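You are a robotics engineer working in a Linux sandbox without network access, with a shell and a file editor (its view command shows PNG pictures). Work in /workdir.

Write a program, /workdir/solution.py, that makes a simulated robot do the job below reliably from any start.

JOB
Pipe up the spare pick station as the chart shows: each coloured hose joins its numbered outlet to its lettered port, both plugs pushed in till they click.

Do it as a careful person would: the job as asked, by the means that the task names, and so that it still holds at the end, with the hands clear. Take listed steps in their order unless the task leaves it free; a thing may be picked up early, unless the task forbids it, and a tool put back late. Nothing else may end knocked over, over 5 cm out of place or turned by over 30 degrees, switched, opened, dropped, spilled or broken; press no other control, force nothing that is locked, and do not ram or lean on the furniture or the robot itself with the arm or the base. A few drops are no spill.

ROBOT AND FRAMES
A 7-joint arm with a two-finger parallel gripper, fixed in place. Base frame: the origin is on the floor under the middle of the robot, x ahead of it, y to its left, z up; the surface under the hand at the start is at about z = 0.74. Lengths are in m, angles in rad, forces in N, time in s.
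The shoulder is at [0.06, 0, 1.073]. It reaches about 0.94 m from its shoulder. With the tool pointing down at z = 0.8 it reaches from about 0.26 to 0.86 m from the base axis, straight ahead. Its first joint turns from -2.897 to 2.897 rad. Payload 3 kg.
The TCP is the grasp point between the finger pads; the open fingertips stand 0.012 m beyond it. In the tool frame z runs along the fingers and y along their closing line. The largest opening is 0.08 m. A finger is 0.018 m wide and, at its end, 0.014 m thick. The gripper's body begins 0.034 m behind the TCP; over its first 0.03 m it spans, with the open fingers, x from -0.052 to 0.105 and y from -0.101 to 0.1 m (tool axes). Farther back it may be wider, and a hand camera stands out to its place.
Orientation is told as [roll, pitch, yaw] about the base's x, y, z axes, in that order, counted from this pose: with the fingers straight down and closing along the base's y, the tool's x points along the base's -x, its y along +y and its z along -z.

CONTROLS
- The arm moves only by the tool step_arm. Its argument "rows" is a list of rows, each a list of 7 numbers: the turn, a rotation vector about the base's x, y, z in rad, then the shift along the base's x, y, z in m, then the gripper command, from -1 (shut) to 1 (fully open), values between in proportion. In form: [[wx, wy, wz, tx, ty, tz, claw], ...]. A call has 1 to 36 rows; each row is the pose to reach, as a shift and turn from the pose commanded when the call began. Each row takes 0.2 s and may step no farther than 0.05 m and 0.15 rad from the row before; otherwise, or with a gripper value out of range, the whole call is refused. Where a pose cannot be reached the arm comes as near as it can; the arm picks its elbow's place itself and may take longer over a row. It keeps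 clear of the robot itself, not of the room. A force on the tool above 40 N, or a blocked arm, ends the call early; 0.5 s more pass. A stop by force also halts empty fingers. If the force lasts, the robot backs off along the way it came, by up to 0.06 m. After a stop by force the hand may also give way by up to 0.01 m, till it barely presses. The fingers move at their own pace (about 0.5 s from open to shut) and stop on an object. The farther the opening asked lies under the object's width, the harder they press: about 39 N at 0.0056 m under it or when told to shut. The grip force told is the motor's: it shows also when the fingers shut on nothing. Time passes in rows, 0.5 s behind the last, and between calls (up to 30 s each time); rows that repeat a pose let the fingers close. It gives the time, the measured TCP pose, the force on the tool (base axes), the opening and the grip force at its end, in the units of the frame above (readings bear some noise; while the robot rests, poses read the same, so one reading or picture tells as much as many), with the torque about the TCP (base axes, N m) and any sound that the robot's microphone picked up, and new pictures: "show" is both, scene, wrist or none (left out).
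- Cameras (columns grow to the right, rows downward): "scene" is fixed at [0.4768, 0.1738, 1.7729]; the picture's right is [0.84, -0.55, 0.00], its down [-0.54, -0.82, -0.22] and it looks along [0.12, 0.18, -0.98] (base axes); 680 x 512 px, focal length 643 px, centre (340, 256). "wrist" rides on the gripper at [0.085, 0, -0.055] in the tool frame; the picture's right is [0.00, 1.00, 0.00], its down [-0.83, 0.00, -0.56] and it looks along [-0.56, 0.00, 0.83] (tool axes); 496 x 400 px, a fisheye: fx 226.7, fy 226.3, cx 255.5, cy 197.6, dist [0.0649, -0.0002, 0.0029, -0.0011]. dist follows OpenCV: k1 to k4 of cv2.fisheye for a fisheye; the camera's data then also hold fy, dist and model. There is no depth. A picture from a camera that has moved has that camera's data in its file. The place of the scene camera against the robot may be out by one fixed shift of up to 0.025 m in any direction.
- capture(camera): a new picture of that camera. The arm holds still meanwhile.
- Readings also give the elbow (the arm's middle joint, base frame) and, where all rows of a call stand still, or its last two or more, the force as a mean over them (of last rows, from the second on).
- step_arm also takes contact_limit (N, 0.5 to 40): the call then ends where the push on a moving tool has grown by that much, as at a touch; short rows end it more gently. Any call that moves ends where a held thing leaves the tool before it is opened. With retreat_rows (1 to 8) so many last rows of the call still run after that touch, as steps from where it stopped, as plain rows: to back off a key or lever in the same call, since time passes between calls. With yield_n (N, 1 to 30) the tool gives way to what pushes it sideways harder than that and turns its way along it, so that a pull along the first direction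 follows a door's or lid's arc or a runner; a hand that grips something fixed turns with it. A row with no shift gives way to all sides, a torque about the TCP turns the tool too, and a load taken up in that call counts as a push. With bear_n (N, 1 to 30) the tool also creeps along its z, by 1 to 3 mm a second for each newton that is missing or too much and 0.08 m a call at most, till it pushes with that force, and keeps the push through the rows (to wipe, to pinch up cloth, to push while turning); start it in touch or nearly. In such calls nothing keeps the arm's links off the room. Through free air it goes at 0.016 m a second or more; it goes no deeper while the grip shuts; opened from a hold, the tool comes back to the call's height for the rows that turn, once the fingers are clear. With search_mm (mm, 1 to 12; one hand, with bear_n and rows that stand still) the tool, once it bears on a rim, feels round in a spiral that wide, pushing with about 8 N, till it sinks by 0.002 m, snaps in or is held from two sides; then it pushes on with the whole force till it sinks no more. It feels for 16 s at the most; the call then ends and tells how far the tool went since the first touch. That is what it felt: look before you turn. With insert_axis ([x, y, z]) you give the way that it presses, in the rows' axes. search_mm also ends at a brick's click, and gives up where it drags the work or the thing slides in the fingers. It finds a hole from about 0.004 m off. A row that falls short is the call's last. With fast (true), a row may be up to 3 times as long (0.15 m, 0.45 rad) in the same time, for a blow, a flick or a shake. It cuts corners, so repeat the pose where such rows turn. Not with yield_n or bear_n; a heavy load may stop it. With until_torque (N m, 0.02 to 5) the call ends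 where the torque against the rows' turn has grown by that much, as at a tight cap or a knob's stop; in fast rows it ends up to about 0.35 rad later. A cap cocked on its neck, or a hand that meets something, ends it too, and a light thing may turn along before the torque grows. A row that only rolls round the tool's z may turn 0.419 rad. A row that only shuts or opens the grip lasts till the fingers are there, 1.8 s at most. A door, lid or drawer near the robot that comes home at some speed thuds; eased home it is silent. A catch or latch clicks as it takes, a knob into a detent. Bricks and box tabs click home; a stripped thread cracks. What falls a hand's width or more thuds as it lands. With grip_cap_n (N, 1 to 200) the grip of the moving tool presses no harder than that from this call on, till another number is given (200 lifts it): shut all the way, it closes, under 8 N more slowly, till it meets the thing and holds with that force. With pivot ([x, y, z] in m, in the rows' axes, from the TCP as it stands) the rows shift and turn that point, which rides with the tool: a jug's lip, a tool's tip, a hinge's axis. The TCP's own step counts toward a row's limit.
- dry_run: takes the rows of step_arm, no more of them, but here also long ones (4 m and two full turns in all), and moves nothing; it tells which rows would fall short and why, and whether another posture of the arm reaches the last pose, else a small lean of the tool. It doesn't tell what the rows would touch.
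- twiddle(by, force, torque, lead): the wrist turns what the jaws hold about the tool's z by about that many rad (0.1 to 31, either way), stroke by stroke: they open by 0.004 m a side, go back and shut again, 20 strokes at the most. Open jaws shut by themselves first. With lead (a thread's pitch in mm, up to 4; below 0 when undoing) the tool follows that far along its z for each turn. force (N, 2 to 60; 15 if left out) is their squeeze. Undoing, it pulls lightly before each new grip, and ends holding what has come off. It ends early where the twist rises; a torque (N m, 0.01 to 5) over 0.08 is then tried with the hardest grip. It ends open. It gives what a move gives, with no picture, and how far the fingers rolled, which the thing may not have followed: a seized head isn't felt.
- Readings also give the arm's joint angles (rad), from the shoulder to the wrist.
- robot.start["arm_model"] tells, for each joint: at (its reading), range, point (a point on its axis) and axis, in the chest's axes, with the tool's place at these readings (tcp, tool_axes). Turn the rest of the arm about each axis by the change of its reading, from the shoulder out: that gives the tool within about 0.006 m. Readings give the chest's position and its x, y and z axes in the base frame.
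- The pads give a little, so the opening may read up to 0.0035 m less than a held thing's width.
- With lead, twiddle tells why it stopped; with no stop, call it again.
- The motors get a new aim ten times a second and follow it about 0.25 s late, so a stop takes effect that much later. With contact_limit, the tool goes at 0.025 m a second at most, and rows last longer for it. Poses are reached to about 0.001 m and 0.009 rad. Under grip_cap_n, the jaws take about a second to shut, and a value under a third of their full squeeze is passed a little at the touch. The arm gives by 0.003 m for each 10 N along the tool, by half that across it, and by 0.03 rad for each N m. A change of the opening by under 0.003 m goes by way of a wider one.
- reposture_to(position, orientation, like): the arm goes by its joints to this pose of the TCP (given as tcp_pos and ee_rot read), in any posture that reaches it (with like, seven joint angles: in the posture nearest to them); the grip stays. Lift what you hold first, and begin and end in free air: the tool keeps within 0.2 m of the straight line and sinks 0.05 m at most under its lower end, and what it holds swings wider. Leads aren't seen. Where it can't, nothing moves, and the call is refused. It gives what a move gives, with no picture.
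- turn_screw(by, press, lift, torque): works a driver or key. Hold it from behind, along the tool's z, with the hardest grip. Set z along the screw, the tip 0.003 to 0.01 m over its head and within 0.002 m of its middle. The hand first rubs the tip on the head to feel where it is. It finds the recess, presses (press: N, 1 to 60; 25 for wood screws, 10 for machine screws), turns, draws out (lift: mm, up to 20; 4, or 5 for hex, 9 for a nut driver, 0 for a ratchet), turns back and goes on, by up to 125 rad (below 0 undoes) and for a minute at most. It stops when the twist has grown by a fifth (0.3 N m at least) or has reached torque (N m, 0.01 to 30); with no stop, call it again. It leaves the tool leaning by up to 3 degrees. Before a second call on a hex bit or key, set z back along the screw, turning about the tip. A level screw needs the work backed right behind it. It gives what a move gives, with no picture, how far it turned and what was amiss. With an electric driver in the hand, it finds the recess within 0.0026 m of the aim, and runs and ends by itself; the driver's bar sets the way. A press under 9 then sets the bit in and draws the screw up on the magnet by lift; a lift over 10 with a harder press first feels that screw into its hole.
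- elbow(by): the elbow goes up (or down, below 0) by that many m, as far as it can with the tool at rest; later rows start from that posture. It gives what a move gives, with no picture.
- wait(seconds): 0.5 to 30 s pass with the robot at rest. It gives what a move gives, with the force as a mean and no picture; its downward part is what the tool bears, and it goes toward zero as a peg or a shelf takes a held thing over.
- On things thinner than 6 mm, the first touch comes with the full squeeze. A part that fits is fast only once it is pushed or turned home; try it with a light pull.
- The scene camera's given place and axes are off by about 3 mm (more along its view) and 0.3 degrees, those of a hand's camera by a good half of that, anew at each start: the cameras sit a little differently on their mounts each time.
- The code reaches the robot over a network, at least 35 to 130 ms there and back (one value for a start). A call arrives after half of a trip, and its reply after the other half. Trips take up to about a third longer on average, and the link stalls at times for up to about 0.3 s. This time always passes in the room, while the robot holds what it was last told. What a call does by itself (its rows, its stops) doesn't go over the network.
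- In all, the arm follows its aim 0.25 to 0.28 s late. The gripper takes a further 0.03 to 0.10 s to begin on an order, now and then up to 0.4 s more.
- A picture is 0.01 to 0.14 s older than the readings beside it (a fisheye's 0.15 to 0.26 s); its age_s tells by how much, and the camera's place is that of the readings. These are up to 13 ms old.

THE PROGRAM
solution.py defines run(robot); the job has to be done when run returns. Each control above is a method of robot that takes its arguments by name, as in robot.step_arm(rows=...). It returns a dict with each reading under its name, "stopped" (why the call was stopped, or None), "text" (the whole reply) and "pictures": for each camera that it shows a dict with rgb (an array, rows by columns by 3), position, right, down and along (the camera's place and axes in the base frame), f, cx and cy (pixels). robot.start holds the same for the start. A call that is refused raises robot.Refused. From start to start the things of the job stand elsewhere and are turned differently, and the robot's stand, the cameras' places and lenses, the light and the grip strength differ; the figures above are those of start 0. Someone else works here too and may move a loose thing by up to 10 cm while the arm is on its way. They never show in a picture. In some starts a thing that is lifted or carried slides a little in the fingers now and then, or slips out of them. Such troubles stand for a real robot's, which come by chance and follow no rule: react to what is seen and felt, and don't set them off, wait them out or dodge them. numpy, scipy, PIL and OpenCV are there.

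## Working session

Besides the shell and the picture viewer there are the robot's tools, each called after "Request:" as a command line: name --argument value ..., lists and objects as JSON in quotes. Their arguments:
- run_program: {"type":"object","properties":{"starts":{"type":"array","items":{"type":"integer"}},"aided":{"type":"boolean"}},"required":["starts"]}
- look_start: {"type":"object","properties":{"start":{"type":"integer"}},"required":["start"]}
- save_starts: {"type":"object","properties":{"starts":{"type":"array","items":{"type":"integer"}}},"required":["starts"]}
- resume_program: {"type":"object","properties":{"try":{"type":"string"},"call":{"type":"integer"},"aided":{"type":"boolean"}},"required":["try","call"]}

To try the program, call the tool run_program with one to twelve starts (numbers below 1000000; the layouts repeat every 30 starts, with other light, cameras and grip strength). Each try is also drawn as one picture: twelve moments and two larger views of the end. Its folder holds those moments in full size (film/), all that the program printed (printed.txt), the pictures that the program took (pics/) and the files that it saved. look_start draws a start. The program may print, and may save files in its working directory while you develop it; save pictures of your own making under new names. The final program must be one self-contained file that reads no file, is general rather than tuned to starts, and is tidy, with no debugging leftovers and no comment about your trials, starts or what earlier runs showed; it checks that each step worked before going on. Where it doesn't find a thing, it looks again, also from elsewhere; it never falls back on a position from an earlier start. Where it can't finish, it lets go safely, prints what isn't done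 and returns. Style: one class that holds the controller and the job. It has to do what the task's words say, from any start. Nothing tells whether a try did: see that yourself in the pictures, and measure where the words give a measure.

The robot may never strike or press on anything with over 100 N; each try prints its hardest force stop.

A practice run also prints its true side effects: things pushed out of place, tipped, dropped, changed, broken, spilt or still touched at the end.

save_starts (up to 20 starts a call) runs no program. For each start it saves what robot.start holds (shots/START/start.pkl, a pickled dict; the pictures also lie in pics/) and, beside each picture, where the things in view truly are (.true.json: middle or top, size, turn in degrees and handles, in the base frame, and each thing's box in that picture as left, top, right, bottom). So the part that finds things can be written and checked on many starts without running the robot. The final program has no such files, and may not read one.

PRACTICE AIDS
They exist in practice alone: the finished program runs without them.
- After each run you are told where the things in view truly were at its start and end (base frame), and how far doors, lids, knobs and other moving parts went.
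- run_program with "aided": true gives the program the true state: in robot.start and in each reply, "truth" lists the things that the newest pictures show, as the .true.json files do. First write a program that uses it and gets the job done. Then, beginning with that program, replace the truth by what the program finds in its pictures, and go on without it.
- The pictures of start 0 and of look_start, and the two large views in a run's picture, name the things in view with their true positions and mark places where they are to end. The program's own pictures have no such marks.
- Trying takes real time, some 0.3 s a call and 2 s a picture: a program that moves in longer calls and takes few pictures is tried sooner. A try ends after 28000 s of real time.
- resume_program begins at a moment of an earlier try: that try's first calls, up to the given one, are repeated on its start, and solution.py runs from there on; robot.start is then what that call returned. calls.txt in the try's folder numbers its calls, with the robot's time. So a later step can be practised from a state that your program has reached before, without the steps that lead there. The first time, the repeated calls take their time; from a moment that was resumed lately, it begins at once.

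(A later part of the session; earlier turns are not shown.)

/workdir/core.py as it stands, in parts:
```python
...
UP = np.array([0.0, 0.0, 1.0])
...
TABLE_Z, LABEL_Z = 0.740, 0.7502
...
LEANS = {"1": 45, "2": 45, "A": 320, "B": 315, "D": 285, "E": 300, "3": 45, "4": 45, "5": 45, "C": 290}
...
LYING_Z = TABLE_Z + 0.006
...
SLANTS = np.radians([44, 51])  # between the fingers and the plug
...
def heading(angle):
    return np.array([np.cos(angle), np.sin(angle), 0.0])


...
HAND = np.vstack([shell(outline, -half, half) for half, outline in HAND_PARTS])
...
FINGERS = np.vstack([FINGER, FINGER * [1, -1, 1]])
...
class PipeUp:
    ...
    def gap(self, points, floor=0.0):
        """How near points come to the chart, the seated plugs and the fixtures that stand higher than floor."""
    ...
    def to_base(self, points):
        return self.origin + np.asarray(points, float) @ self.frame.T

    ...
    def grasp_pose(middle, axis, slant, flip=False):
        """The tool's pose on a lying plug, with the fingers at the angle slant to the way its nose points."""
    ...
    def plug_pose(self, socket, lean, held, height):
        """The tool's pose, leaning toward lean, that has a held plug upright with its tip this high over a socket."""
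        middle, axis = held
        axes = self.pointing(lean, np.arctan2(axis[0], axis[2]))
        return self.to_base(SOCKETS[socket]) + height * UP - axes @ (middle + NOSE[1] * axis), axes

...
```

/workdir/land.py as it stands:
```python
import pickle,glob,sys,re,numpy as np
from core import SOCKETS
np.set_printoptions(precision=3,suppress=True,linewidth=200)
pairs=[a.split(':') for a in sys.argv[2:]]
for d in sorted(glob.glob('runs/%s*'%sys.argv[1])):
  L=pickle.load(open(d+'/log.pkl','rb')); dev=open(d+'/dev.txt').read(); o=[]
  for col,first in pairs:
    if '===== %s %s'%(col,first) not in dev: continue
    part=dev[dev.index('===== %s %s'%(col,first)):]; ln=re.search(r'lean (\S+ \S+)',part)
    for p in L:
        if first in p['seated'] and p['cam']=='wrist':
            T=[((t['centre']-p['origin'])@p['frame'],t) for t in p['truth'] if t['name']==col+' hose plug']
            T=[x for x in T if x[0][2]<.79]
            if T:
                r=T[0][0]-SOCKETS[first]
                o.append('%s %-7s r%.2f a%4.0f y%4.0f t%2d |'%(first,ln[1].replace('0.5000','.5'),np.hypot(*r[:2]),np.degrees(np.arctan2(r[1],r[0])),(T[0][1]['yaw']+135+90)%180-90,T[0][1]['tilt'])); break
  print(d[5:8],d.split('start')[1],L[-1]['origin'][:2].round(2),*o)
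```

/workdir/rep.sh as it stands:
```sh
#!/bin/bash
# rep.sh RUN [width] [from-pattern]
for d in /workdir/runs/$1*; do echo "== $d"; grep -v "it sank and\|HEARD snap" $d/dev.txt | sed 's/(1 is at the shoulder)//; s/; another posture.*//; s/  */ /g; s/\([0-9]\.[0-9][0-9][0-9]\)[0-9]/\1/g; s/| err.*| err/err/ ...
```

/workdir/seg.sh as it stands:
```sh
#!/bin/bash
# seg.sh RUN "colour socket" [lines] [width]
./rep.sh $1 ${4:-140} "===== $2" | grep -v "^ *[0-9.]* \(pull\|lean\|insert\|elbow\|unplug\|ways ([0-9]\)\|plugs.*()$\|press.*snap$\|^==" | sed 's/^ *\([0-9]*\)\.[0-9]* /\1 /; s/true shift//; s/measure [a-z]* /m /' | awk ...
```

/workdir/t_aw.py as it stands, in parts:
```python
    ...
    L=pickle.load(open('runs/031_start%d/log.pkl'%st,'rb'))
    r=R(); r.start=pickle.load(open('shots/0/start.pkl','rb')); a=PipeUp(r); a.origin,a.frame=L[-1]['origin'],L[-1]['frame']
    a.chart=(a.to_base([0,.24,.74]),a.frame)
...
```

View /workdir/v/c.png

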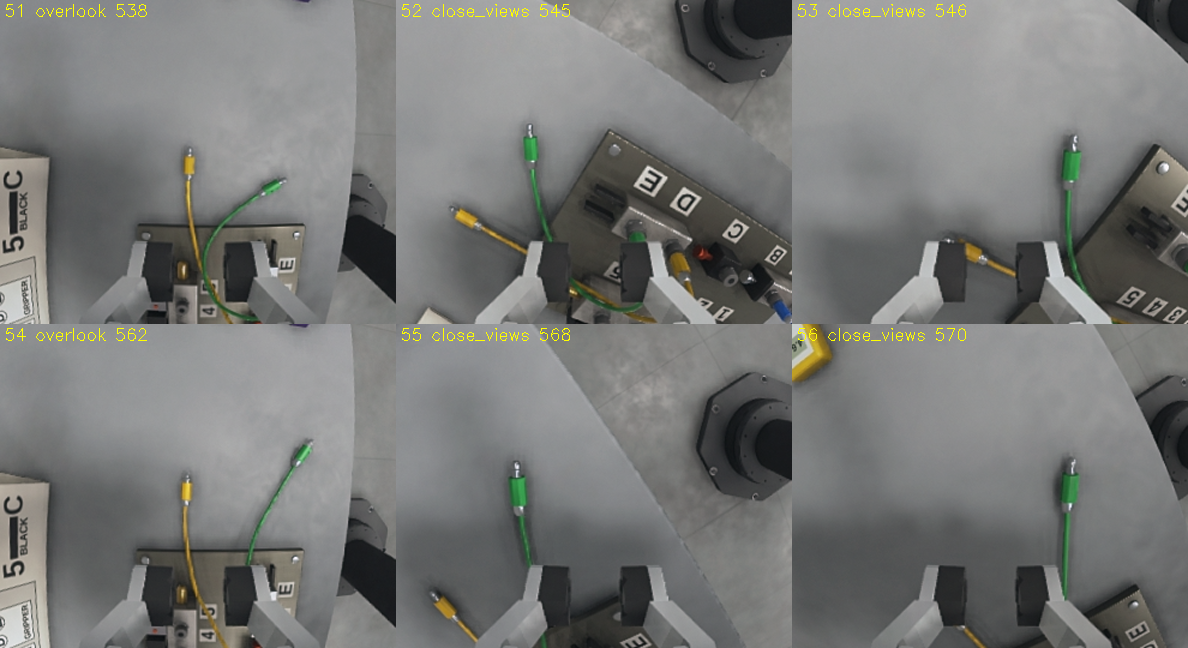

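View /workdir/v/d.png

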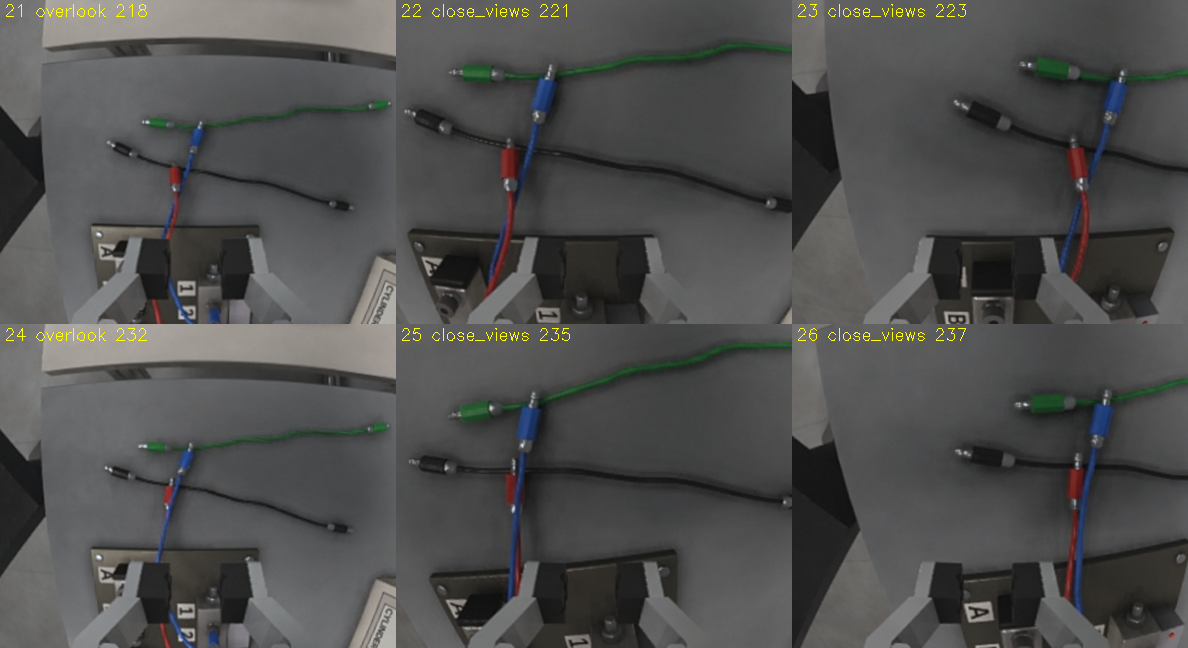

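View /workdir/v/b.png

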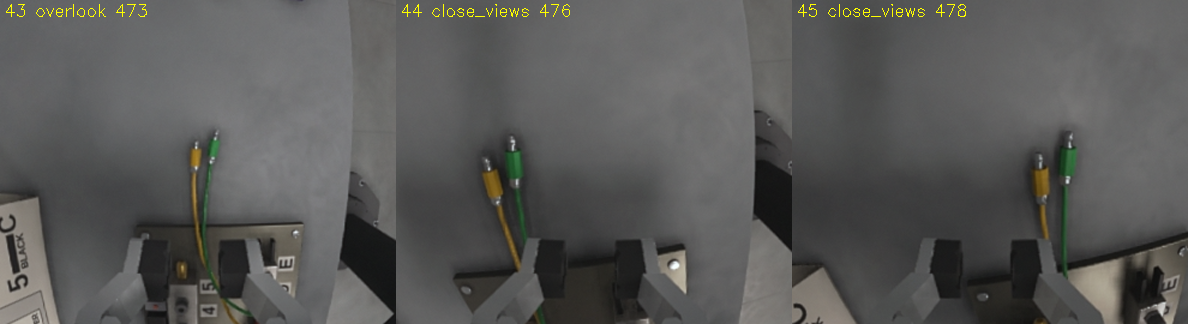

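```bash
cd /workdir && for s in 53 55 59; do ./seg.sh 034_start$s "black C" 7 | grep -v "gauge\|HEARD"; done; ./seg.sh 034_start57 "green 3" 5;  ./seg.sh 034_start49 "red A" 22 | cut -c1-130; ./seg.sh 034_start46 "black C" 14; python3 land.py '03[24]' blue:1 red:2 | cut -c5-
```

```text
583 ===== black C
610 plugs black .100 .130 (([ .175 -.095] [.889 .459]))
618 m err [ .1 .1 -.8] yaw 9.1 z .751 pitch -30.4 lk .68
618 m err [ 3.1 .1 -2.1] yaw 6.0 z .748 pitch 8.2 lk .51
621 plugs black .200 -.080 (([ .173 -.092] [.986 .168]))
625 m err [-.3 .1 -1.3] yaw 8.9 z .751 pitch -32.4 lk .73
625 m err [ 3.7 -. -2.6] yaw 4.9 z .747 pitch 11.2 lk .59
633 ===== black C
663 plugs black .100 .130 (([ .14 -.138] [.974 .225]))
672 m err [ 4.9 -. -3.4] yaw 51.3 z .749 pitch 21.4 lk .23
672 m err [ 3.6 -.2 1.3] yaw 3.2 z .753 pitch 49.4 lk .77
672 ways ()
689 hose ()
705 ===== black C
708 plugs black .240 .030 (([.178 .099] [.654 .756]))
716 m err [ .5 .5 -.8] yaw -52.5 z .747 pitch -15.5 lk .67
716 m err [ 2.4 -.2 .2] yaw -52.6 z .748 pitch 2.0 lk .51
742 plugs black .100 .130 (([.178 .099] [.615 .789]))
750 m err [ .8 .5 -.2] yaw -52.5 z .748 pitch -13.4 lk .69
750 m err [ 2.2 -.4 .4] yaw -51.5 z .748 pitch -.9 lk .54
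452 ===== green 3
455 plugs green .240 .030 (([.257 .02 ] [ .996 -.091]))
460 m err [ 1.5 -.8 -.4] yaw 36.8 z .746 pitch -7.8 lk .91
460 m err [ 2.8 .9 -. ] yaw 35.9 z .746 pitch .7 lk .92
460 ways ()
164 ===== red A
173 plugs red -.240 .030 (([-.231 .109] [-.741 .672]))
178 m err [ .6 .3 -.2] yaw -13.3 z .748 pitch -20.2 lk .98
178 way 51.000 12.970 .038 .121
183 flat False .000 [.11 .1 .05]
184 gauge red .000 .635  [1.2 .4 .5] w .009 tilt 82
199 gauge red .000 .536  [1.1 .3 .4] w .009 tilt 13
202 press 3/0.5[-2 3 13]
205 press 3/0.3[-1 2 16]
208 press 3/0.7[0 1 8]
211 press 3/1.1[ 2 -2 6]
220 press 3/1.3[0 2 5] 6/3.6[-3 2 7] 8/4.5[-1 2 12] 11/5.7[ 0 0 22] 14/7.6[-1 3 27]
227 shove .005 .025 [-.481 .593 9.9 ] .002
229 shove .007 .025 [-1.28 .529 15.32 ] .002
230 shove .010 .023 [-2.554 .909 20.41 ] .002
231 shove .012 .022 [-3.254 1.552 25.64 ] .002
232 shove .015 .021 [-3.332 1.488 30.42 ] .002
241 shove .005 .023 [-.219 -.177 -.81 ] .000
242 shove .007 .020 [ .325 -.042 .01 ] .000
243 shove .010 .019 [-.148 -.318 .26 ] .000
245 shove .012 .015 [-.969 .416 -1.75 ] .000
246 shove .015 .013 [-.821 .692 -1.74 ] .000
912 ===== black C
920 plugs black .240 .030 (([ .212 -.068] [ .97 -.242]))
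925 m err [ .9 .3 -1.3] yaw 2.8 z .744 pitch -2.3 lk .90
925 m err [ 3.2 -.4 -1.3] yaw 7.0 z .744 pitch -.8 lk .72
925 ways ()
925 shift [ .28 -.015] [ .951 -.309] 90.000 (False 0) 0 3 .023 .203
938 plugs black .240 .030 (([ .248 -.022] [.995 .099]))
943 m err [ 1.2 -.7 .2] yaw -1.2 z .746 pitch 2.3 lk .88
943 m err [2.8 .8 .1] yaw 3.2 z .746 pitch -4.1 lk .68
943 way 51.000 .000 .007 .106
949 flat True -.000 [-.07 .13 2.55]
950 gauge black .000 .666  [ .4 -.5 .9] w .010 tilt 91
958 SHORT .002 .007 [ 1.04 1.04 -.94 2.18 -.45 .05 -1.25] 
958 KEY ((the forearm leant on something, up to 13 N ))
31 [0.55 0.36] 1 45 1    r0.21 a-162 y  23 t73 | 2 45 .5   r0.20 a 177 y -20 t72 |
35 [0.44 0.19] 1 45 1    r0.21 a-151 y  30 t74 | 2 45 1    r0.20 a 175 y -18 t73 |
36 [0.51 0.26] 1 45 1    r0.21 a-156 y  29 t70 | 2 45 0    r0.20 a 175 y -18 t73 |
37 [0.51 0.19] 1 45 1    r0.21 a-162 y  15 t73 | 2 45 1    r0.22 a-155 y  32 t74 |
39 [0.44 0.19] 1 45 1    r0.19 a-176 y   5 t74 | 2 45 1    r0.21 a-179 y  -6 t66 |
43 [0.55 0.29] 1 45 1    r0.19 a-176 y   5 t71 | 2 45 0    r0.20 a 164 y -33 t72 |
33 [0.51 0.33] 1 45 .5   r0.20 a 178 y -13 t75 | 2 45 0    r0.19 a 161 y -34 t73 |
38 [0.48 0.15] 1 45 1    r0.21 a-153 y  40 t57 | 2 45 1    r0.17 a 163 y -17 t68 |
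46 [0.44 0.19] 1 45 1    r0.20 a-174 y  14 t68 | 2 45 1    r0.19 a-167 y  33 t53 |
48 [0.41 0.29] 1 45 1    r0.20 a-168 y  26 t65 | 2 45 1    r0.19 a-173 y  -4 t68 |
49 [0.44 0.19] 1 45 1    r0.20 a-150 y  47 t58 | 2 45 1    r0.20 a 163 y -34 t73 |
50 [0.51 0.19] 1 45 1    r0.21 a-165 y  13 t74 | 2 45 1    r0.20 a-174 y  13 t60 |
53 [0.44 0.26] 1 45 1    r0.20 a-173 y   5 t71 | 2 45 1    r0.20 a 179 y -11 t67 |
54 [0.4  0.22] 1 45 1    r0.21 a-157 y  32 t73 | 2 45 1    r0.20 a-174 y -10 t74 |
55 [0.44 0.33] 1 45 1    r0.20 a-160 y  35 t58 | 2 45 1    r0.21 a-178 y  -2 t56 |
57 [0.51 0.33] 1 45 1    r0.20 a-167 y  23 t64 | 2 45 0    r0.20 a 164 y -27 t73 |
58 [0.48 0.29] 1 45 1    r0.20 a-170 y  17 t66 | 2 45 0    r0.19 a 158 y -37 t73 |
59 [0.51 0.33] 1 45 1    r0.20 a-161 y  25 t65 | 2 45 0    r0.16 a 165 y  31 t73 |
```

```bash
cd /workdir && for s in 33 38 50 58; do ./rep.sh 034_start$s 150 "===== black 5" | grep -m3 "dry\|lean"; done; awk '$1>944 && $1<961' runs/034_start46/calls_dev.txt | grep "^ *[0-9]" | cut -c1-150
```

```text
1224.1 dry 11 row 8, 9 (row 8: the arm is stretched; short by .07 m and .576 rad
1224.1 dry 10 row 7 (row 7: the arm is stretched; short by .062 m and .227 rad
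1224.1 lean 45 0
 765.8 dry 11 row 8, 9 (row 8: the arm is stretched; short by .042 m and .314 rad
 765.8 dry 10 row 7 (row 7: the arm is stretched; short by .04 m and .122 rad
 765.8 lean 45 0
 579.5 dry 11 row 8, 9 (row 8: the arm is stretched; short by .086 m and .75 rad
 579.5 dry 10 row 7, 8 (row 7: the arm is stretched; short by .096 m and .384 rad
 579.5 lean 45 0
 711.1 dry 11 row 8, 9 (row 8: the arm is stretched; short by .038 m and .297 rad
 711.1 dry 10 row 7 (row 7: the arm is stretched; short by .024 m and .07 rad
 711.1 lean 45 0
 945.2 4 [ 0.243 -0.022  0.796] F [-0.5, 0.8, -0.9] w 0.0191 q [ 1.08  0.88 -1.    2.45 -0.43 -0.28 -1.6 ] {}
 947.2 7 [ 0.241 -0.023  0.756] F [0.6, 1.2, -0.1] w 0.0191 q [ 1.06  1.02 -0.94  2.41 -0.37 -0.34 -1.55] {}
 948.6 3 [ 0.241 -0.023  0.756] F [-0.07, -0.1, -0.1] w 0.0103 q [ 1.06  1.02 -0.94  2.41 -0.37 -0.34 -1.55] {}
 949.7 3 [ 0.243 -0.023  0.755] F [-0.07, 0.13, 2.55] w 0.0103 q [ 1.04  1.01 -0.94  2.4  -0.39 -0.34 -1.56] {}
 950.5 1 [ 0.243 -0.023  0.758] F [0.4, -0.5, 1.0] w 0.0103 q [ 1.04  1.   -0.94  2.41 -0.39 -0.33 -1.56] {}
 953.8 9 [ 0.151 -0.015  0.94 ] F [0.09, 0.02, -0.13] w 0.0103 q [ 0.57  0.   -0.43  2.45 -0.    0.68 -2.33] {}
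 958.1 14 [0.281 0.014 0.764] F [-0.29, 0.33, 0.12] w 0.0103 q [ 1.04  1.04 -0.94  2.18 -0.45  0.05 -1.25] {}
 959.2 2 [0.281 0.014 0.763] F [-0.19, 0.23, -0.03] w 0.0192 q [ 1.04  1.04 -0.94  2.18 -0.45  0.05 -1.25] {}
```

```bash
cd /workdir && for s in 46 50 54 59 33; do ./rep.sh 034_start$s 150 "===== black C" | grep  "dry\|lean \|way \|elbow" | cut -c1-140 | awk '$2=="dry"{n++; if(n>2)next} $2!="dry"{if(n)print "x" n; n=0} {print}'| tail -7; echo; done
```

```text
 943.0 way 51.000 .000 .007 .106
 973.4 way 51.000 .000 .040 .060
 981.7 lean 270 0

 641.9 way 51.000 .000 .003 .096
 670.3 way 51.000 .000 .026 .058
 700.0 way 51.000 .000 .023 .059
 709.1 lean 290 0

 685.3 way 51.000 .000 .010 .106
 713.4 way 51.000 .000 .030 .150
 722.4 lean 270 0

 839.0 dry 7 row 4, 5 (row 4: the arm is stretched; short by .069 m and .419 rad
 839.0 dry 6 row 3 (row 3: the arm is stretched; short by .062 m and .192 rad
x2
 839.0 lean 45 0
 896.0 way 51.000 .000 .005 .080
 924.5 way 51.000 .000 .043 .052
 934.4 lean 285 0

1379.1 way 51.000 .000 .010 .052
1404.7 way 51.000 -6.998 .015 .059
1414.2 lean 270 0
```

```bash
cd /workdir && cat > t_ln.py <<'E'
import pickle,glob,numpy as np,core
from core import *
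class R: pass
L=pickle.load(open('runs/034_start46/log.pkl','rb'))
r=R(); r.start=pickle.load(open('shots/0/start.pkl','rb')); a=PipeUp(r); a.origin,a.frame=L[-1]['origin'],L[-1]['frame']
a.chart=(a.to_base([0,.24,.74]),a.frame)
order=list(LEANS)
for s in 'AB34C':
  a.seated=dict.fromkeys(order[:order.index(s)],'x')
  for sl in SLANTS:
    for ge in (-.003,0,.003):
        m,ax=LYING_Z*UP,heading(0); p,R_=a.grasp_pose(m,ax,sl); held=(R_.T@(m+ge*ax-p),R_.T@ax)
        o=[]
        for lean in range(LEANS[s]-30,LEANS[s]+21,10):
            P,A=a.plug_pose(s,lean,held,-.012)
            o.append('%d:%.0f/%.0f'%(lean,1000*a.gap(P+HAND@A.T),1000*a.gap(P+FINGERS@A.T,TABLE_Z)))
        if s=='C' or ge<0: print(s,round(np.degrees(sl)),ge,*o)
for st in (46,50,54,59,33):
  L=pickle.load(open('runs/034_start%d/log.pkl'%st,'rb'))
  print(st,[(p['tag'],np.round(p['held'][0]*1000,1)[[0,2]].tolist(),round(np.degrees(np.arctan2(p['held'][1][0],p['held'][1][2])))) for p in L if p['held'] is not None and '5' in p['seated']][-4:])
E
python3 t_ln.py
```

```text
A 44 -0.003 290:31/2 300:27/2 310:24/3 320:24/3 330:24/2 340:10/2
A 51 -0.003 290:25/1 300:22/1 310:19/2 320:16/2 330:15/1 340:10/1
B 44 -0.003 285:36/2 295:31/2 305:30/3 315:30/3 325:28/3 335:19/2
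B 51 -0.003 285:25/1 295:25/1 305:25/2 315:20/2 325:15/2 335:15/1
3 44 -0.003 15:-0/2 25:-0/2 35:7/3 45:23/3 55:24/3 65:25/2
3 51 -0.003 15:-4/1 25:-5/1 35:4/2 45:19/2 55:19/2 65:13/1
4 44 -0.003 15:10/2 25:23/2 35:25/3 45:26/3 55:28/3 65:32/2
4 51 -0.003 15:9/1 25:17/1 35:17/2 45:20/2 55:24/2 65:13/1
C 44 -0.003 260:14/1 270:23/1 280:14/1 290:2/2 300:-2/2 310:-2/3
C 44 0 260:16/3 270:25/3 280:16/3 290:3/4 300:0/4 310:-2/5
C 44 0.003 260:18/6 270:28/6 280:18/6 290:5/6 300:1/7 310:0/7
C 51 -0.003 260:14/0 270:19/1 280:13/0 290:1/1 300:-5/1 310:-4/2
C 51 0 260:16/2 270:22/3 280:15/2 290:1/2 300:-5/3 310:-4/4
C 51 0.003 260:18/5 270:25/5 280:17/5 290:3/5 300:-2/5 310:-1/6
46 [('gauge 950', [-1.5, 10.8], 51), ('gauge 979', [-1.6, 11.5], 51), ('gauge 989', [-1.7, 11.5], 51)]
50 [('gauge 677', [-2.2, 11.3], 51), ('gauge 684', [-0.7, 11.4], 51), ('gauge 706', [-2.2, 13.0], 51), ('gauge 716', [-3.1, 12.2], 51)]
54 [('gauge 693', [-1.1, 11.7], 51), ('gauge 720', [-1.1, 12.2], 51), ('gauge 730', [-1.8, 11.7], 51)]
59 [('gauge 830', [-1.8, 12.2], 44), ('gauge 904', [-1.3, 11.6], 51), ('gauge 932', [-0.8, 11.2], 51), ('gauge 942', [-0.7, 11.2], 51)]
33 [('gauge 1387', [-0.6, 10.9], 51), ('gauge 1412', [-0.4, 10.1], 51), ('gauge 1421', [-0.5, 10.0], 51)]
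```

```bash
cd /workdir && wc -l core.py && sed -n 1,420p core.py
```

```text
1231 core.py
"""Pipes up the pick station: five hoses, each from its numbered outlet to its lettered port.

The station is measured with the hand camera. Each hose is taken by one plug, lifted clear and plugged in so that its
other end comes to lie beside the station; then that end is fetched. A plug is held at a slant, which lets the hand
stand it upright, and is pushed home by feel until it clicks.
"""
import contextlib
import itertools

import cv2
import numpy as np
from scipy.optimize import least_squares
from scipy.spatial.transform import Rotation

UP = np.array([0.0, 0.0, 1.0])

# The piping chart: each hose's outlet and port.
CHART = {"blue": "1B", "red": "2A", "green": "3E", "yellow": "4D", "black": "5C"}
# The hoses' colours, as the logarithms of red, green and blue less their mean.
TINTS = {"blue": (-0.63, -0.01, 0.64), "red": (0.75, -0.35, -0.40),
         "green": (-0.40, 0.52, -0.12), "yellow": (0.52, 0.31, -0.83)}

# The station's frame: u to the right, v toward the chart, z above the floor. Directions are in degrees from u.
TABLE_Z, LABEL_Z = 0.740, 0.7502
SOCKETS = {
    "1": (-0.080, 0.05, 0.7993), "2": (-0.040, 0.05, 0.7993), "3": (0.0, 0.05, 0.7993),
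    "4": (0.040, 0.05, 0.7993), "5": (0.080, 0.05, 0.7993),
    "A": (-0.130, -0.05, 0.7972), "B": (-0.075, -0.05, 0.7972), "C": (0.0, -0.05, 0.7911),
    "D": (0.070, -0.05, 0.7932), "E": (0.110, -0.05, 0.7932),
}
HOLES = np.array(list(SOCKETS.values()))
LABELS = np.array([(u, v - 0.033, LABEL_Z) for u, v, _ in HOLES])
# What the hand keeps clear of, as boxes: (u from, u to, v from, v to, top).
FIXTURES = [
    (-0.370, 0.900, -0.165, 0.600, TABLE_Z), (-0.165, 0.165, -0.103, 0.106, 0.750),  # table and plate
    (-0.105, 0.105, 0.033, 0.095, 0.786), (-0.122, 0.122, 0.042, 0.058, 0.776),  # valve block
    (-0.146, -0.035, -0.066, -0.034, 0.785), (-0.015, 0.035, -0.066, -0.034, 0.777),  # cylinder and vacuum
    (0.055, 0.148, -0.066, -0.034, 0.779),  # gripper
    (-0.900, -0.395, -0.300, 0.600, 0.778), (-0.900, -0.470, -0.200, 0.600, 0.850),  # the bench on the left
    (0.440, 0.900, -0.165, 0.000, 0.792), (0.460, 0.900, 0.000, 0.600, 0.850),  # things on the right
]
CHART_WIDTH, CHART_SLOPE, CHART_TOP = 0.42, 0.5, 1.01
# How the hand camera measures the station: (u aimed at, distance, yaw from the arm's bearing, tilt).
STATION_VIEWS = [(0.05, 0.21, -1.2, -0.2), (0.0, 0.18, 0.0, 0.1), (0.0, 0.18, 0.8, -0.3), (0.0, 0.21, 2.0, 0.0)]
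# The map of the table on which plugs are looked for, and the places from which it is seen.
MAP_CELL = 0.001
MAP_US, MAP_VS = np.arange(-0.46, 0.52, MAP_CELL), np.arange(-0.22, 0.40, MAP_CELL)
ON_TABLE = ((MAP_US > -0.365) & (MAP_US < 0.43) & (MAP_VS > -0.163)[:, None]
            & ((abs(MAP_US) > 0.17) | (abs(MAP_VS) > 0.11)[:, None]))
SURVEYS = [(0.24, 0.03), (-0.24, 0.03), (0.10, 0.13), (0.20, -0.08), (0.06, -0.10),
           (-0.20, -0.08), (-0.10, 0.13), (-0.06, -0.10)]

# The sockets in an order that leaves the hand room, each with the direction in which the hand leans there.
LEANS = {"1": 45, "2": 45, "A": 320, "B": 315, "D": 285, "E": 300, "3": 45, "4": 45, "5": 45, "C": 290}
# The direction in which each hose's free end is laid out while its first plug goes in.
TRAILS = {"blue": 190, "red": 165, "yellow": 22, "green": 5, "black": -30}
TRAIL = 0.21  # from the socket to the free plug once it lies
TOUCHDOWN = 0.28  # from the socket to where that plug first meets the table
HANG = 0.065  # how far aside of the hand it hangs
ATTEMPTS, ROUNDS = 7, 3

# A plug along its axis, measured from the middle of its coloured body: (from, to, radius).
NOSE, BODY, COLLAR = (0.010, 0.022, 0.003), (-0.010, 0.010, 0.0062), (-0.017, -0.010, 0.0045)
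STUB = (-0.024, -0.017, 0.002)
LYING_Z = TABLE_Z + 0.006
SEATED_DEPTH = 0.0117
PLUG_WIDTHS = (0.008, 0.0135)  # the openings that a held plug gives
SLANTS = np.radians([44, 51])  # between the fingers and the plug
GRIP = 0.0075  # from the TCP to the body's middle, along the plug
GRIP_ERRORS = [(-0.003, 0.0035), (-0.0035, 0.0045), (-0.0045, 0.0055)]  # allowed at the first, second and third grip
# Where to feel for a socket's hole, along the hand's lean and across it, the likeliest first.
PROBES = sorted(((0.0018 * (i + j % 2 / 2), 0.0016 * j) for i in range(-4, 4) for j in (-1, 0, 1)),
                key=lambda probe: np.hypot(probe[0] - 0.0001, 2.5 * probe[1]))[:13]

# The robot.
SHOULDER = np.array([0.06, 0.0, 1.073])
TOOL_DOWN = np.diag([-1.0, 1.0, -1.0])
YAW_MIDDLE = np.radians(20)  # of the wrist's range, counted from the arm's bearing
CRUISE_Z = 1.0
AJAR = 0.019
CAMERA_AT = np.array([0.085, 0.0, -0.055])
CAMERA_ALONG = np.array([-0.56, 0.0, 0.828])
# The hand in the tool frame: (half width, outline in x and z).
HAND_PARTS = [
    (0.101, [(-0.021, -0.034), (0.021, -0.034), (0.030, -0.107), (-0.030, -0.107)]),
    (0.012, [(-0.030, -0.046), (-0.052, -0.046), (-0.052, -0.086), (-0.030, -0.086)]),
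    (0.014, [(0.073, -0.063), (0.097, -0.047), (0.112, -0.070), (0.088, -0.087)]),
    (0.045, [(-0.045, -0.107), (0.045, -0.107), (0.060, -0.300), (-0.060, -0.300)]),
]
FINGER_CORNER = np.array([0.009, 0.0, 0.012])
FINGER_OUTLINE = [(-0.009, 0.012), (0.009, 0.012), (0.009, -0.034), (-0.009, -0.034)]
# The wrist's housing is a cylinder that stands behind the hand and to one side of it.
WRIST_BEHIND, WRIST_ASIDE, WRIST_ENDS, WRIST_RADIUS = 0.207, 0.088, (-0.04, 0.10), 0.05


def colour_of(socket):
    return next(colour for colour in CHART if socket in CHART[colour])


def unit(v):
    v = np.asarray(v, float)
    return v / np.maximum(np.linalg.norm(v, axis=-1, keepdims=True), 1e-12)


def turn(vector):
    return Rotation.from_rotvec(vector).as_matrix()


def turn_between(first, second):
    return Rotation.from_matrix(second @ first.T).as_rotvec()


def heading(angle):
    return np.array([np.cos(angle), np.sin(angle), 0.0])


def tool_axes(yaw, tilt):
    """Fingers down, then tipped toward the heading yaw; the camera is on the side away from it."""
    return turn([0, 0, yaw]) @ turn([0, -tilt, 0]) @ TOOL_DOWN


def wrap(angle):
    return (angle + np.pi) % (2 * np.pi) - np.pi


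def bearing(place):
    """The direction in which a place lies from the shoulder."""
    return np.arctan2(place[1], place[0] - SHOULDER[0])


def yaw_and_tilt(place, axes):
    """A tool pose as a yaw within the wrist's range, followed by a rotation vector that tips the fingers."""
    rotation = axes @ TOOL_DOWN
    *_, z, w = Rotation.from_matrix(rotation).as_quat()
    middle = bearing(place) + YAW_MIDDLE
    yaw = middle + wrap(2 * np.arctan2(z, w) - middle)
    return yaw, turn_between(np.eye(3), turn(-yaw * UP) @ rotation)


def yaw_margin(place, axes):
    """How far a pose is from the yaw at which the wrist has to go round the other way."""
    return np.pi - abs(yaw_and_tilt(place, axes)[0] - bearing(place) - YAW_MIDDLE)


def upright(place, axes, height):
    """The pose over a place with the fingers straight down, drawn in as far as the arm's length asks."""
    reach = 0.088 + np.sqrt(0.69 ** 2 - (height - 0.866) ** 2)
    spot = (place - SHOULDER) * [1, 1, 0]
    spot = SHOULDER + spot * min(1.0, reach / np.linalg.norm(spot))
    yaw = np.clip(yaw_and_tilt(place, axes)[0], bearing(place) - 1.95, bearing(place) + 3.52)
    return np.r_[spot[:2], height], turn(yaw * UP) @ TOOL_DOWN


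def sidelong(place, axes):
    """A tipped pose swung away from pointing outward, to where the wrist can follow the tipping."""
    return turn(max(1.48 + bearing(place) - yaw_and_tilt(place, axes)[0], 0) * UP) @ axes


def wrist_roll(place, axes):
    """About the angle that the arm's last joint has at a pose."""
    flange = place - WRIST_BEHIND * axes[:, 2]
    out, left = heading(bearing(flange)), heading(bearing(flange) + np.pi / 2)
    radius = (flange - SHOULDER) @ out
    x, y, _ = ((0.6 - 2.1 * radius) * out + (1.5 - radius) * UP - 0.23 * (axes[:, 2] @ left) * left) @ axes
    return -np.arctan2(y, x)


def shell(outline, left, right, gap=0.006):
    """Points all over the rim of an outline in x and z, drawn out along y."""
    corners = np.array(outline)
    rim = np.vstack([np.linspace(a, b, 2 + int(np.linalg.norm(b - a) / gap))
                     for a, b in zip(corners, np.roll(corners, -1, 0))])
    return np.array([(x, y, z) for y in np.linspace(left, right, 2 + int(abs(right - left) / gap)) for x, z in rim])


HAND = np.vstack([shell(outline, -half, half) for half, outline in HAND_PARTS])
FINGER = shell(FINGER_OUTLINE, 0, 0.014, 0.003)
FINGER[:, 1] = AJAR / 2 + FINGER[:, 1] * np.interp(FINGER[:, 2], [-0.022, -0.006], [1.86, 1.0])
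FINGERS = np.vstack([FINGER, FINGER * [1, -1, 1]])


def project(view, points):
    """Pixel places of points in the base frame; those behind the camera land outside the picture."""
    c = (np.asarray(points, float) - view["position"]) @ view["axes"].T
    if view["dist"] is None:
        scale = 1.0 / np.maximum(c[..., 2], 1e-4)
    else:
        radius = np.maximum(np.hypot(c[..., 0], c[..., 1]), 1e-9)
        angle = np.minimum(np.arctan2(radius, c[..., 2]), 1.9)
        scale = angle * np.polyval([*view["dist"][::-1], 1.0], angle ** 2) / radius
    return c[..., :2] * scale[..., None] * view["focal"] + view["centre"]


def sample(view, points, image=None):
    """The picture's values at a grid of points."""
    pixels = project(view, points).astype(np.float32)
    source = view["rgb"] if image is None else image
    return cv2.remap(source, pixels[..., 0], pixels[..., 1], cv2.INTER_LINEAR)


def grid(origin, across, along, xs, ys):
    return origin + xs[None, :, None] * across + ys[:, None, None] * along


def peak(score):
    """Column and row of a score map's top, to a fraction of a cell; None if it lies on the rim."""
    j, i = np.unravel_index(score.argmax(), score.shape)
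    if not (0 < i < score.shape[1] - 1 and 0 < j < score.shape[0] - 1):
        return None
    shift = [0.5 * (a - c) / min(a - 2 * b + c, -1e-9) for a, b, c in (score[j, i - 1:i + 2], score[j - 1:j + 2, i])]
    return np.array([i, j]) + shift


def paint(patch, colour, cell):
    """How much of each pixel (0 to 1) is of a hose's colour; cell is a pixel's size in m."""
    if colour == "black":
        bright = patch.max(2) + 2
        size = 2 * int(0.011 / cell) + 1
        ground = cv2.morphologyEx(cv2.blur(bright, (size // 5, size // 5)), cv2.MORPH_CLOSE, np.ones((size, size)))
        return np.clip((0.92 - bright / ground) / 0.6, 0, 1)
    shade = np.log(patch + 4)
    chroma = shade - shade.mean(2, keepdims=True)
    tint = np.array(TINTS[colour], np.float32)
    strength = chroma @ tint / np.linalg.norm(tint)
    likeness = strength / (np.linalg.norm(chroma, axis=2) + 1e-3)
    return np.clip(strength / np.linalg.norm(tint), 0, 1) * np.clip((likeness - 0.8) / 0.12, 0, 1)


class PipeUp:
    def __init__(self, robot):
        self.robot = robot
        self.now = robot.start
        self.aim = (self.position, self.axes)
        self.opening = 0.08
        self.mount_error = np.zeros(6)
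        self.origin = None
        self.frame = None
        self.chart = None
        self.seated = {}
        self.clutter = np.zeros(ON_TABLE.shape, np.uint8)
        self.room_maps = [np.ones(ON_TABLE.shape)] * 2
        self.held = None
        self.clicked = False
        self.popped = False
        self.failed_grasps = []
        self.used_spots = []

    # ------------------------------------------------------------------ motion

    @property
    def position(self):
        return np.array(self.now["tcp_pos"], float)

    @property
    def axes(self):
        return Rotation.from_euler("xyz", self.now["ee_rot"]).as_matrix() @ TOOL_DOWN

    @property
    def force(self):
        return np.array(self.now.get("mean force", self.now["ft_force"]), float)

    def rows(self, poses):
        start, start_axes = self.aim
        claw = float(np.clip(self.opening / 0.04 - 1, -1, 1))
        rows, last = [], np.zeros(3)
        for place, axes in poses:
            short = turn_between(start_axes, axes)
            last = min(short, short - 2 * np.pi * unit(short), key=lambda vector: np.linalg.norm(vector - last))
            rows.append([*last.tolist(), *(place - start).tolist(), claw])
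        return rows

    def send(self, poses, **options):
        """One call of step_arm through the given poses. Tells whether it ran to its end."""
        self.step(poses, **options)
        self.aim = poses[-1]
        free = np.linalg.norm(self.force) < 2.5
        if free and not self.now["stopped"] and np.linalg.norm(self.position - self.aim[0]) > 0.002:
            self.step([self.aim])
        arrived = not self.now["stopped"] and not (free and np.linalg.norm(self.position - self.aim[0]) > 0.015)
        if free or self.now["stopped"]:
            self.aim = (self.position, self.axes)
        return arrived and "leant on" not in self.now["text"]

    def step(self, poses, **options):
        self.now = self.robot.step_arm(rows=self.rows(poses), **options)
        heard = str(self.now.get("heard"))
        self.clicked = (self.clicked or "snap" in heard) and "pop" not in heard
        self.popped = self.popped or "pop" in heard

    def path(self, waypoints, step, swing):
        """Poses through the waypoints that never turn the wrist past its end stop."""
        poses, place = [], self.aim[0]
        yaw, tilt = yaw_and_tilt(*self.aim)
        for goal, goal_axes in waypoints:
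            goal_yaw, goal_tilt = yaw_and_tilt(goal, goal_axes)
            angle = np.hypot(goal_yaw - yaw, np.linalg.norm(goal_tilt - tilt))
            count = int(np.ceil(max(np.linalg.norm(goal - place) / step, angle / swing) - 1e-6))
            for k in np.linspace(0, 1, count + 1)[1:]:
                axes = turn((yaw + k * (goal_yaw - yaw)) * UP) @ turn(tilt + k * (goal_tilt - tilt)) @ TOOL_DOWN
                poses.append((place + k * (goal - place), axes))
            place, yaw, tilt = goal, goal_yaw, goal_tilt
        return poses or [self.aim]

    def reaches(self, waypoints):
        try:
            return "would fall short" not in self.robot.dry_run(rows=self.rows(self.path(waypoints, 0.3, 0.6)[:36]))
        except self.robot.Refused:
            return False

    def follow(self, waypoints, step=0.034, swing=0.11, rest=0, **options):
        poses = self.path(waypoints, step, swing)
        poses += [poses[-1]] * rest
        return all(self.send(poses[k:k + 24], **options) for k in range(0, len(poses), 24))

    def go(self, place, axes=None, **options):
        return self.follow([(np.asarray(place, float), self.aim[1] if axes is None else axes)], **options)

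    def set_opening(self, opening, rows=3, **options):
        self.opening = opening
        self.send([self.aim] * rows, **options)

    def over(self, place, axes, near=0.1):
        """Waypoints to a pose; a long way or a wide turn is made upright, at a height that clears the hoses."""
        start, start_axes = self.aim
        swing = abs(yaw_and_tilt(start, start_axes)[0] - yaw_and_tilt(place, axes)[0])
        if np.linalg.norm((place - start)[:2]) < near and swing < 0.7:
            return [(place, axes)]
        height = max(start[2], place[2], CRUISE_Z)
        return [(np.r_[start[:2], max(start[2], 0.93)], start_axes), upright(start, start_axes, height),
                upright(place, axes, height), (np.r_[place[:2], max(place[2], 0.93)], axes), (place, axes)]

    def rise(self):
        place, axes = self.aim
        self.follow([(np.r_[place[:2], max(place[2], 0.93)], axes), upright(place, axes, CRUISE_Z + 0.06)], rest=1)

    def straighten(self):
        """Rises and brings a swung-out elbow or a flipped wrist back to the plain posture."""
        joints = self.now["joint angles"]
        if abs(joints[2]) < 0.45 and abs(joints[4]) < 1.2 and joints[5] > 0:
            return
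        self.go(np.r_[self.aim[0][:2], max(self.aim[0][2], CRUISE_Z + 0.04)])
        place, axes = upright(*self.aim, self.aim[0][2])
        like = [bearing(place), 0.2, 0.0, 2.0, 0.0, 0.9, bearing(place) - yaw_and_tilt(place, axes)[0]]
        with contextlib.suppress(self.robot.Refused):
            self.now = self.robot.reposture_to(
                position=place.tolist(), like=[float(angle) for angle in like],
                orientation=Rotation.from_matrix(axes @ TOOL_DOWN).as_euler("xyz").tolist())
            self.aim = (self.position, self.axes)

    def raise_elbow(self):
        if abs(self.now["joint angles"][2]) > 0.45:
            with contextlib.suppress(self.robot.Refused):
                self.now = self.robot.elbow(by=0.2)
                self.aim = (self.position, self.axes)

    def gap(self, points, floor=0.0):
        """How near points come to the chart, the seated plugs and the fixtures that stand higher than floor."""
        boxes = FIXTURES + [(u - 0.008, u + 0.008, v - 0.008, v + 0.008, z) for u, v, z in HOLES]
        boxes += [(u - 0.005, u + 0.005, v - 0.005, v + 0.005, z + 0.028) for u, v, z in map(SOCKETS.get, self.seated)]
        across, back, z = ((points - self.chart[0]) @ self.chart[1]).T
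        gaps = [np.max([(CHART_SLOPE * z - back) / np.hypot(1, CHART_SLOPE), z + TABLE_Z - CHART_TOP,
                        abs(across) - CHART_WIDTH / 2], axis=0).min() - 0.008]
        u, v, z = self.to_station(points).T
        for left, right, front, back, top in (box for box in boxes if box[4] > floor):
            outside = np.array([np.maximum(left - u, u - right), np.maximum(front - v, v - back), z - top])
            gaps.append((np.linalg.norm(np.maximum(outside, 0), axis=0) + np.minimum(outside.max(0), 0)).min())
        return min(gaps)

    def clearance(self, place, axes):
        """The room round the hand at a pose; its fingers stand ajar and may go down to the table."""
        return min(self.gap(place + HAND @ axes.T), self.gap(place + FINGERS @ axes.T, TABLE_Z))

    def wrist_clearance(self, place, axes, roll):
        """The room round the wrist's housing at a pose, with the last joint at the angle roll."""
        spine = np.array([(WRIST_ASIDE, along, -WRIST_BEHIND) for along in np.linspace(*WRIST_ENDS, 12)])
        return self.gap(place + spine @ (axes @ turn(-roll * UP)).T) - WRIST_RADIUS

    # ----------------------------------------------------------------- cameras

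    def view_of(self, picture):
        axes = Rotation.from_matrix([picture["right"], picture["down"], picture["along"]]).as_matrix()
        fisheye = picture.get("model") == "fisheye"
        rgb = np.asarray(picture["rgb"], np.float32)
        shade = np.log(rgb[rgb.min(2) >= np.median(rgb.min(2))] + 4)
        cast = np.exp(np.median(shade - shade.mean(1, keepdims=True), axis=0))
        view = {"rgb": rgb / cast, "given": (np.array(picture["position"], float), axes),
                "focal": np.array([picture["f"], picture.get("fy", picture["f"])], float),
                "centre": np.array([picture["cx"], picture["cy"]], float),
                "dist": np.array(picture["dist"], float) if fisheye else None,
                "tool": (self.position, self.axes), "width": self.now["gripper_width"]}
        return self.remount(view, self.mount_error if fisheye else np.zeros(6))

    @staticmethod
    def remount(view, error):
        place, axes = view["given"]
        return {**view, "position": place + axes.T @ error[:3], "axes": turn(error[3:]) @ axes}

    def look(self, camera="wrist"):
        return self.view_of(self.robot.capture(camera=camera)["pictures"][camera])

    def look_at(self, target, distance, yaw, tilt):
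        axes = tool_axes(yaw, tilt)
        self.go(target - axes @ (CAMERA_ALONG * distance + CAMERA_AT), axes, rest=2)
        return self.look()

    # ----------------------------------------------------------------- station

    def to_base(self, points):
        return self.origin + np.asarray(points, float) @ self.frame.T

    def to_station(self, points):
        return (np.asarray(points, float) - self.origin) @ self.frame

    @staticmethod
    def spot_station(view):
        """Where the pattern of ten white labels fits the picture best: score (0 to 1), x, y, yaw."""
        cell = 0.002
        xs, ys = np.arange(0.0, 1.0, cell), np.arange(-0.7, 0.8, cell)
        shade = np.log(sample(view, grid(UP * LABEL_Z, heading(0), heading(np.pi / 2), xs, ys)).min(2) + 12)
        radius = np.hypot(*np.mgrid[-9:10, -9:10]) * cell
```

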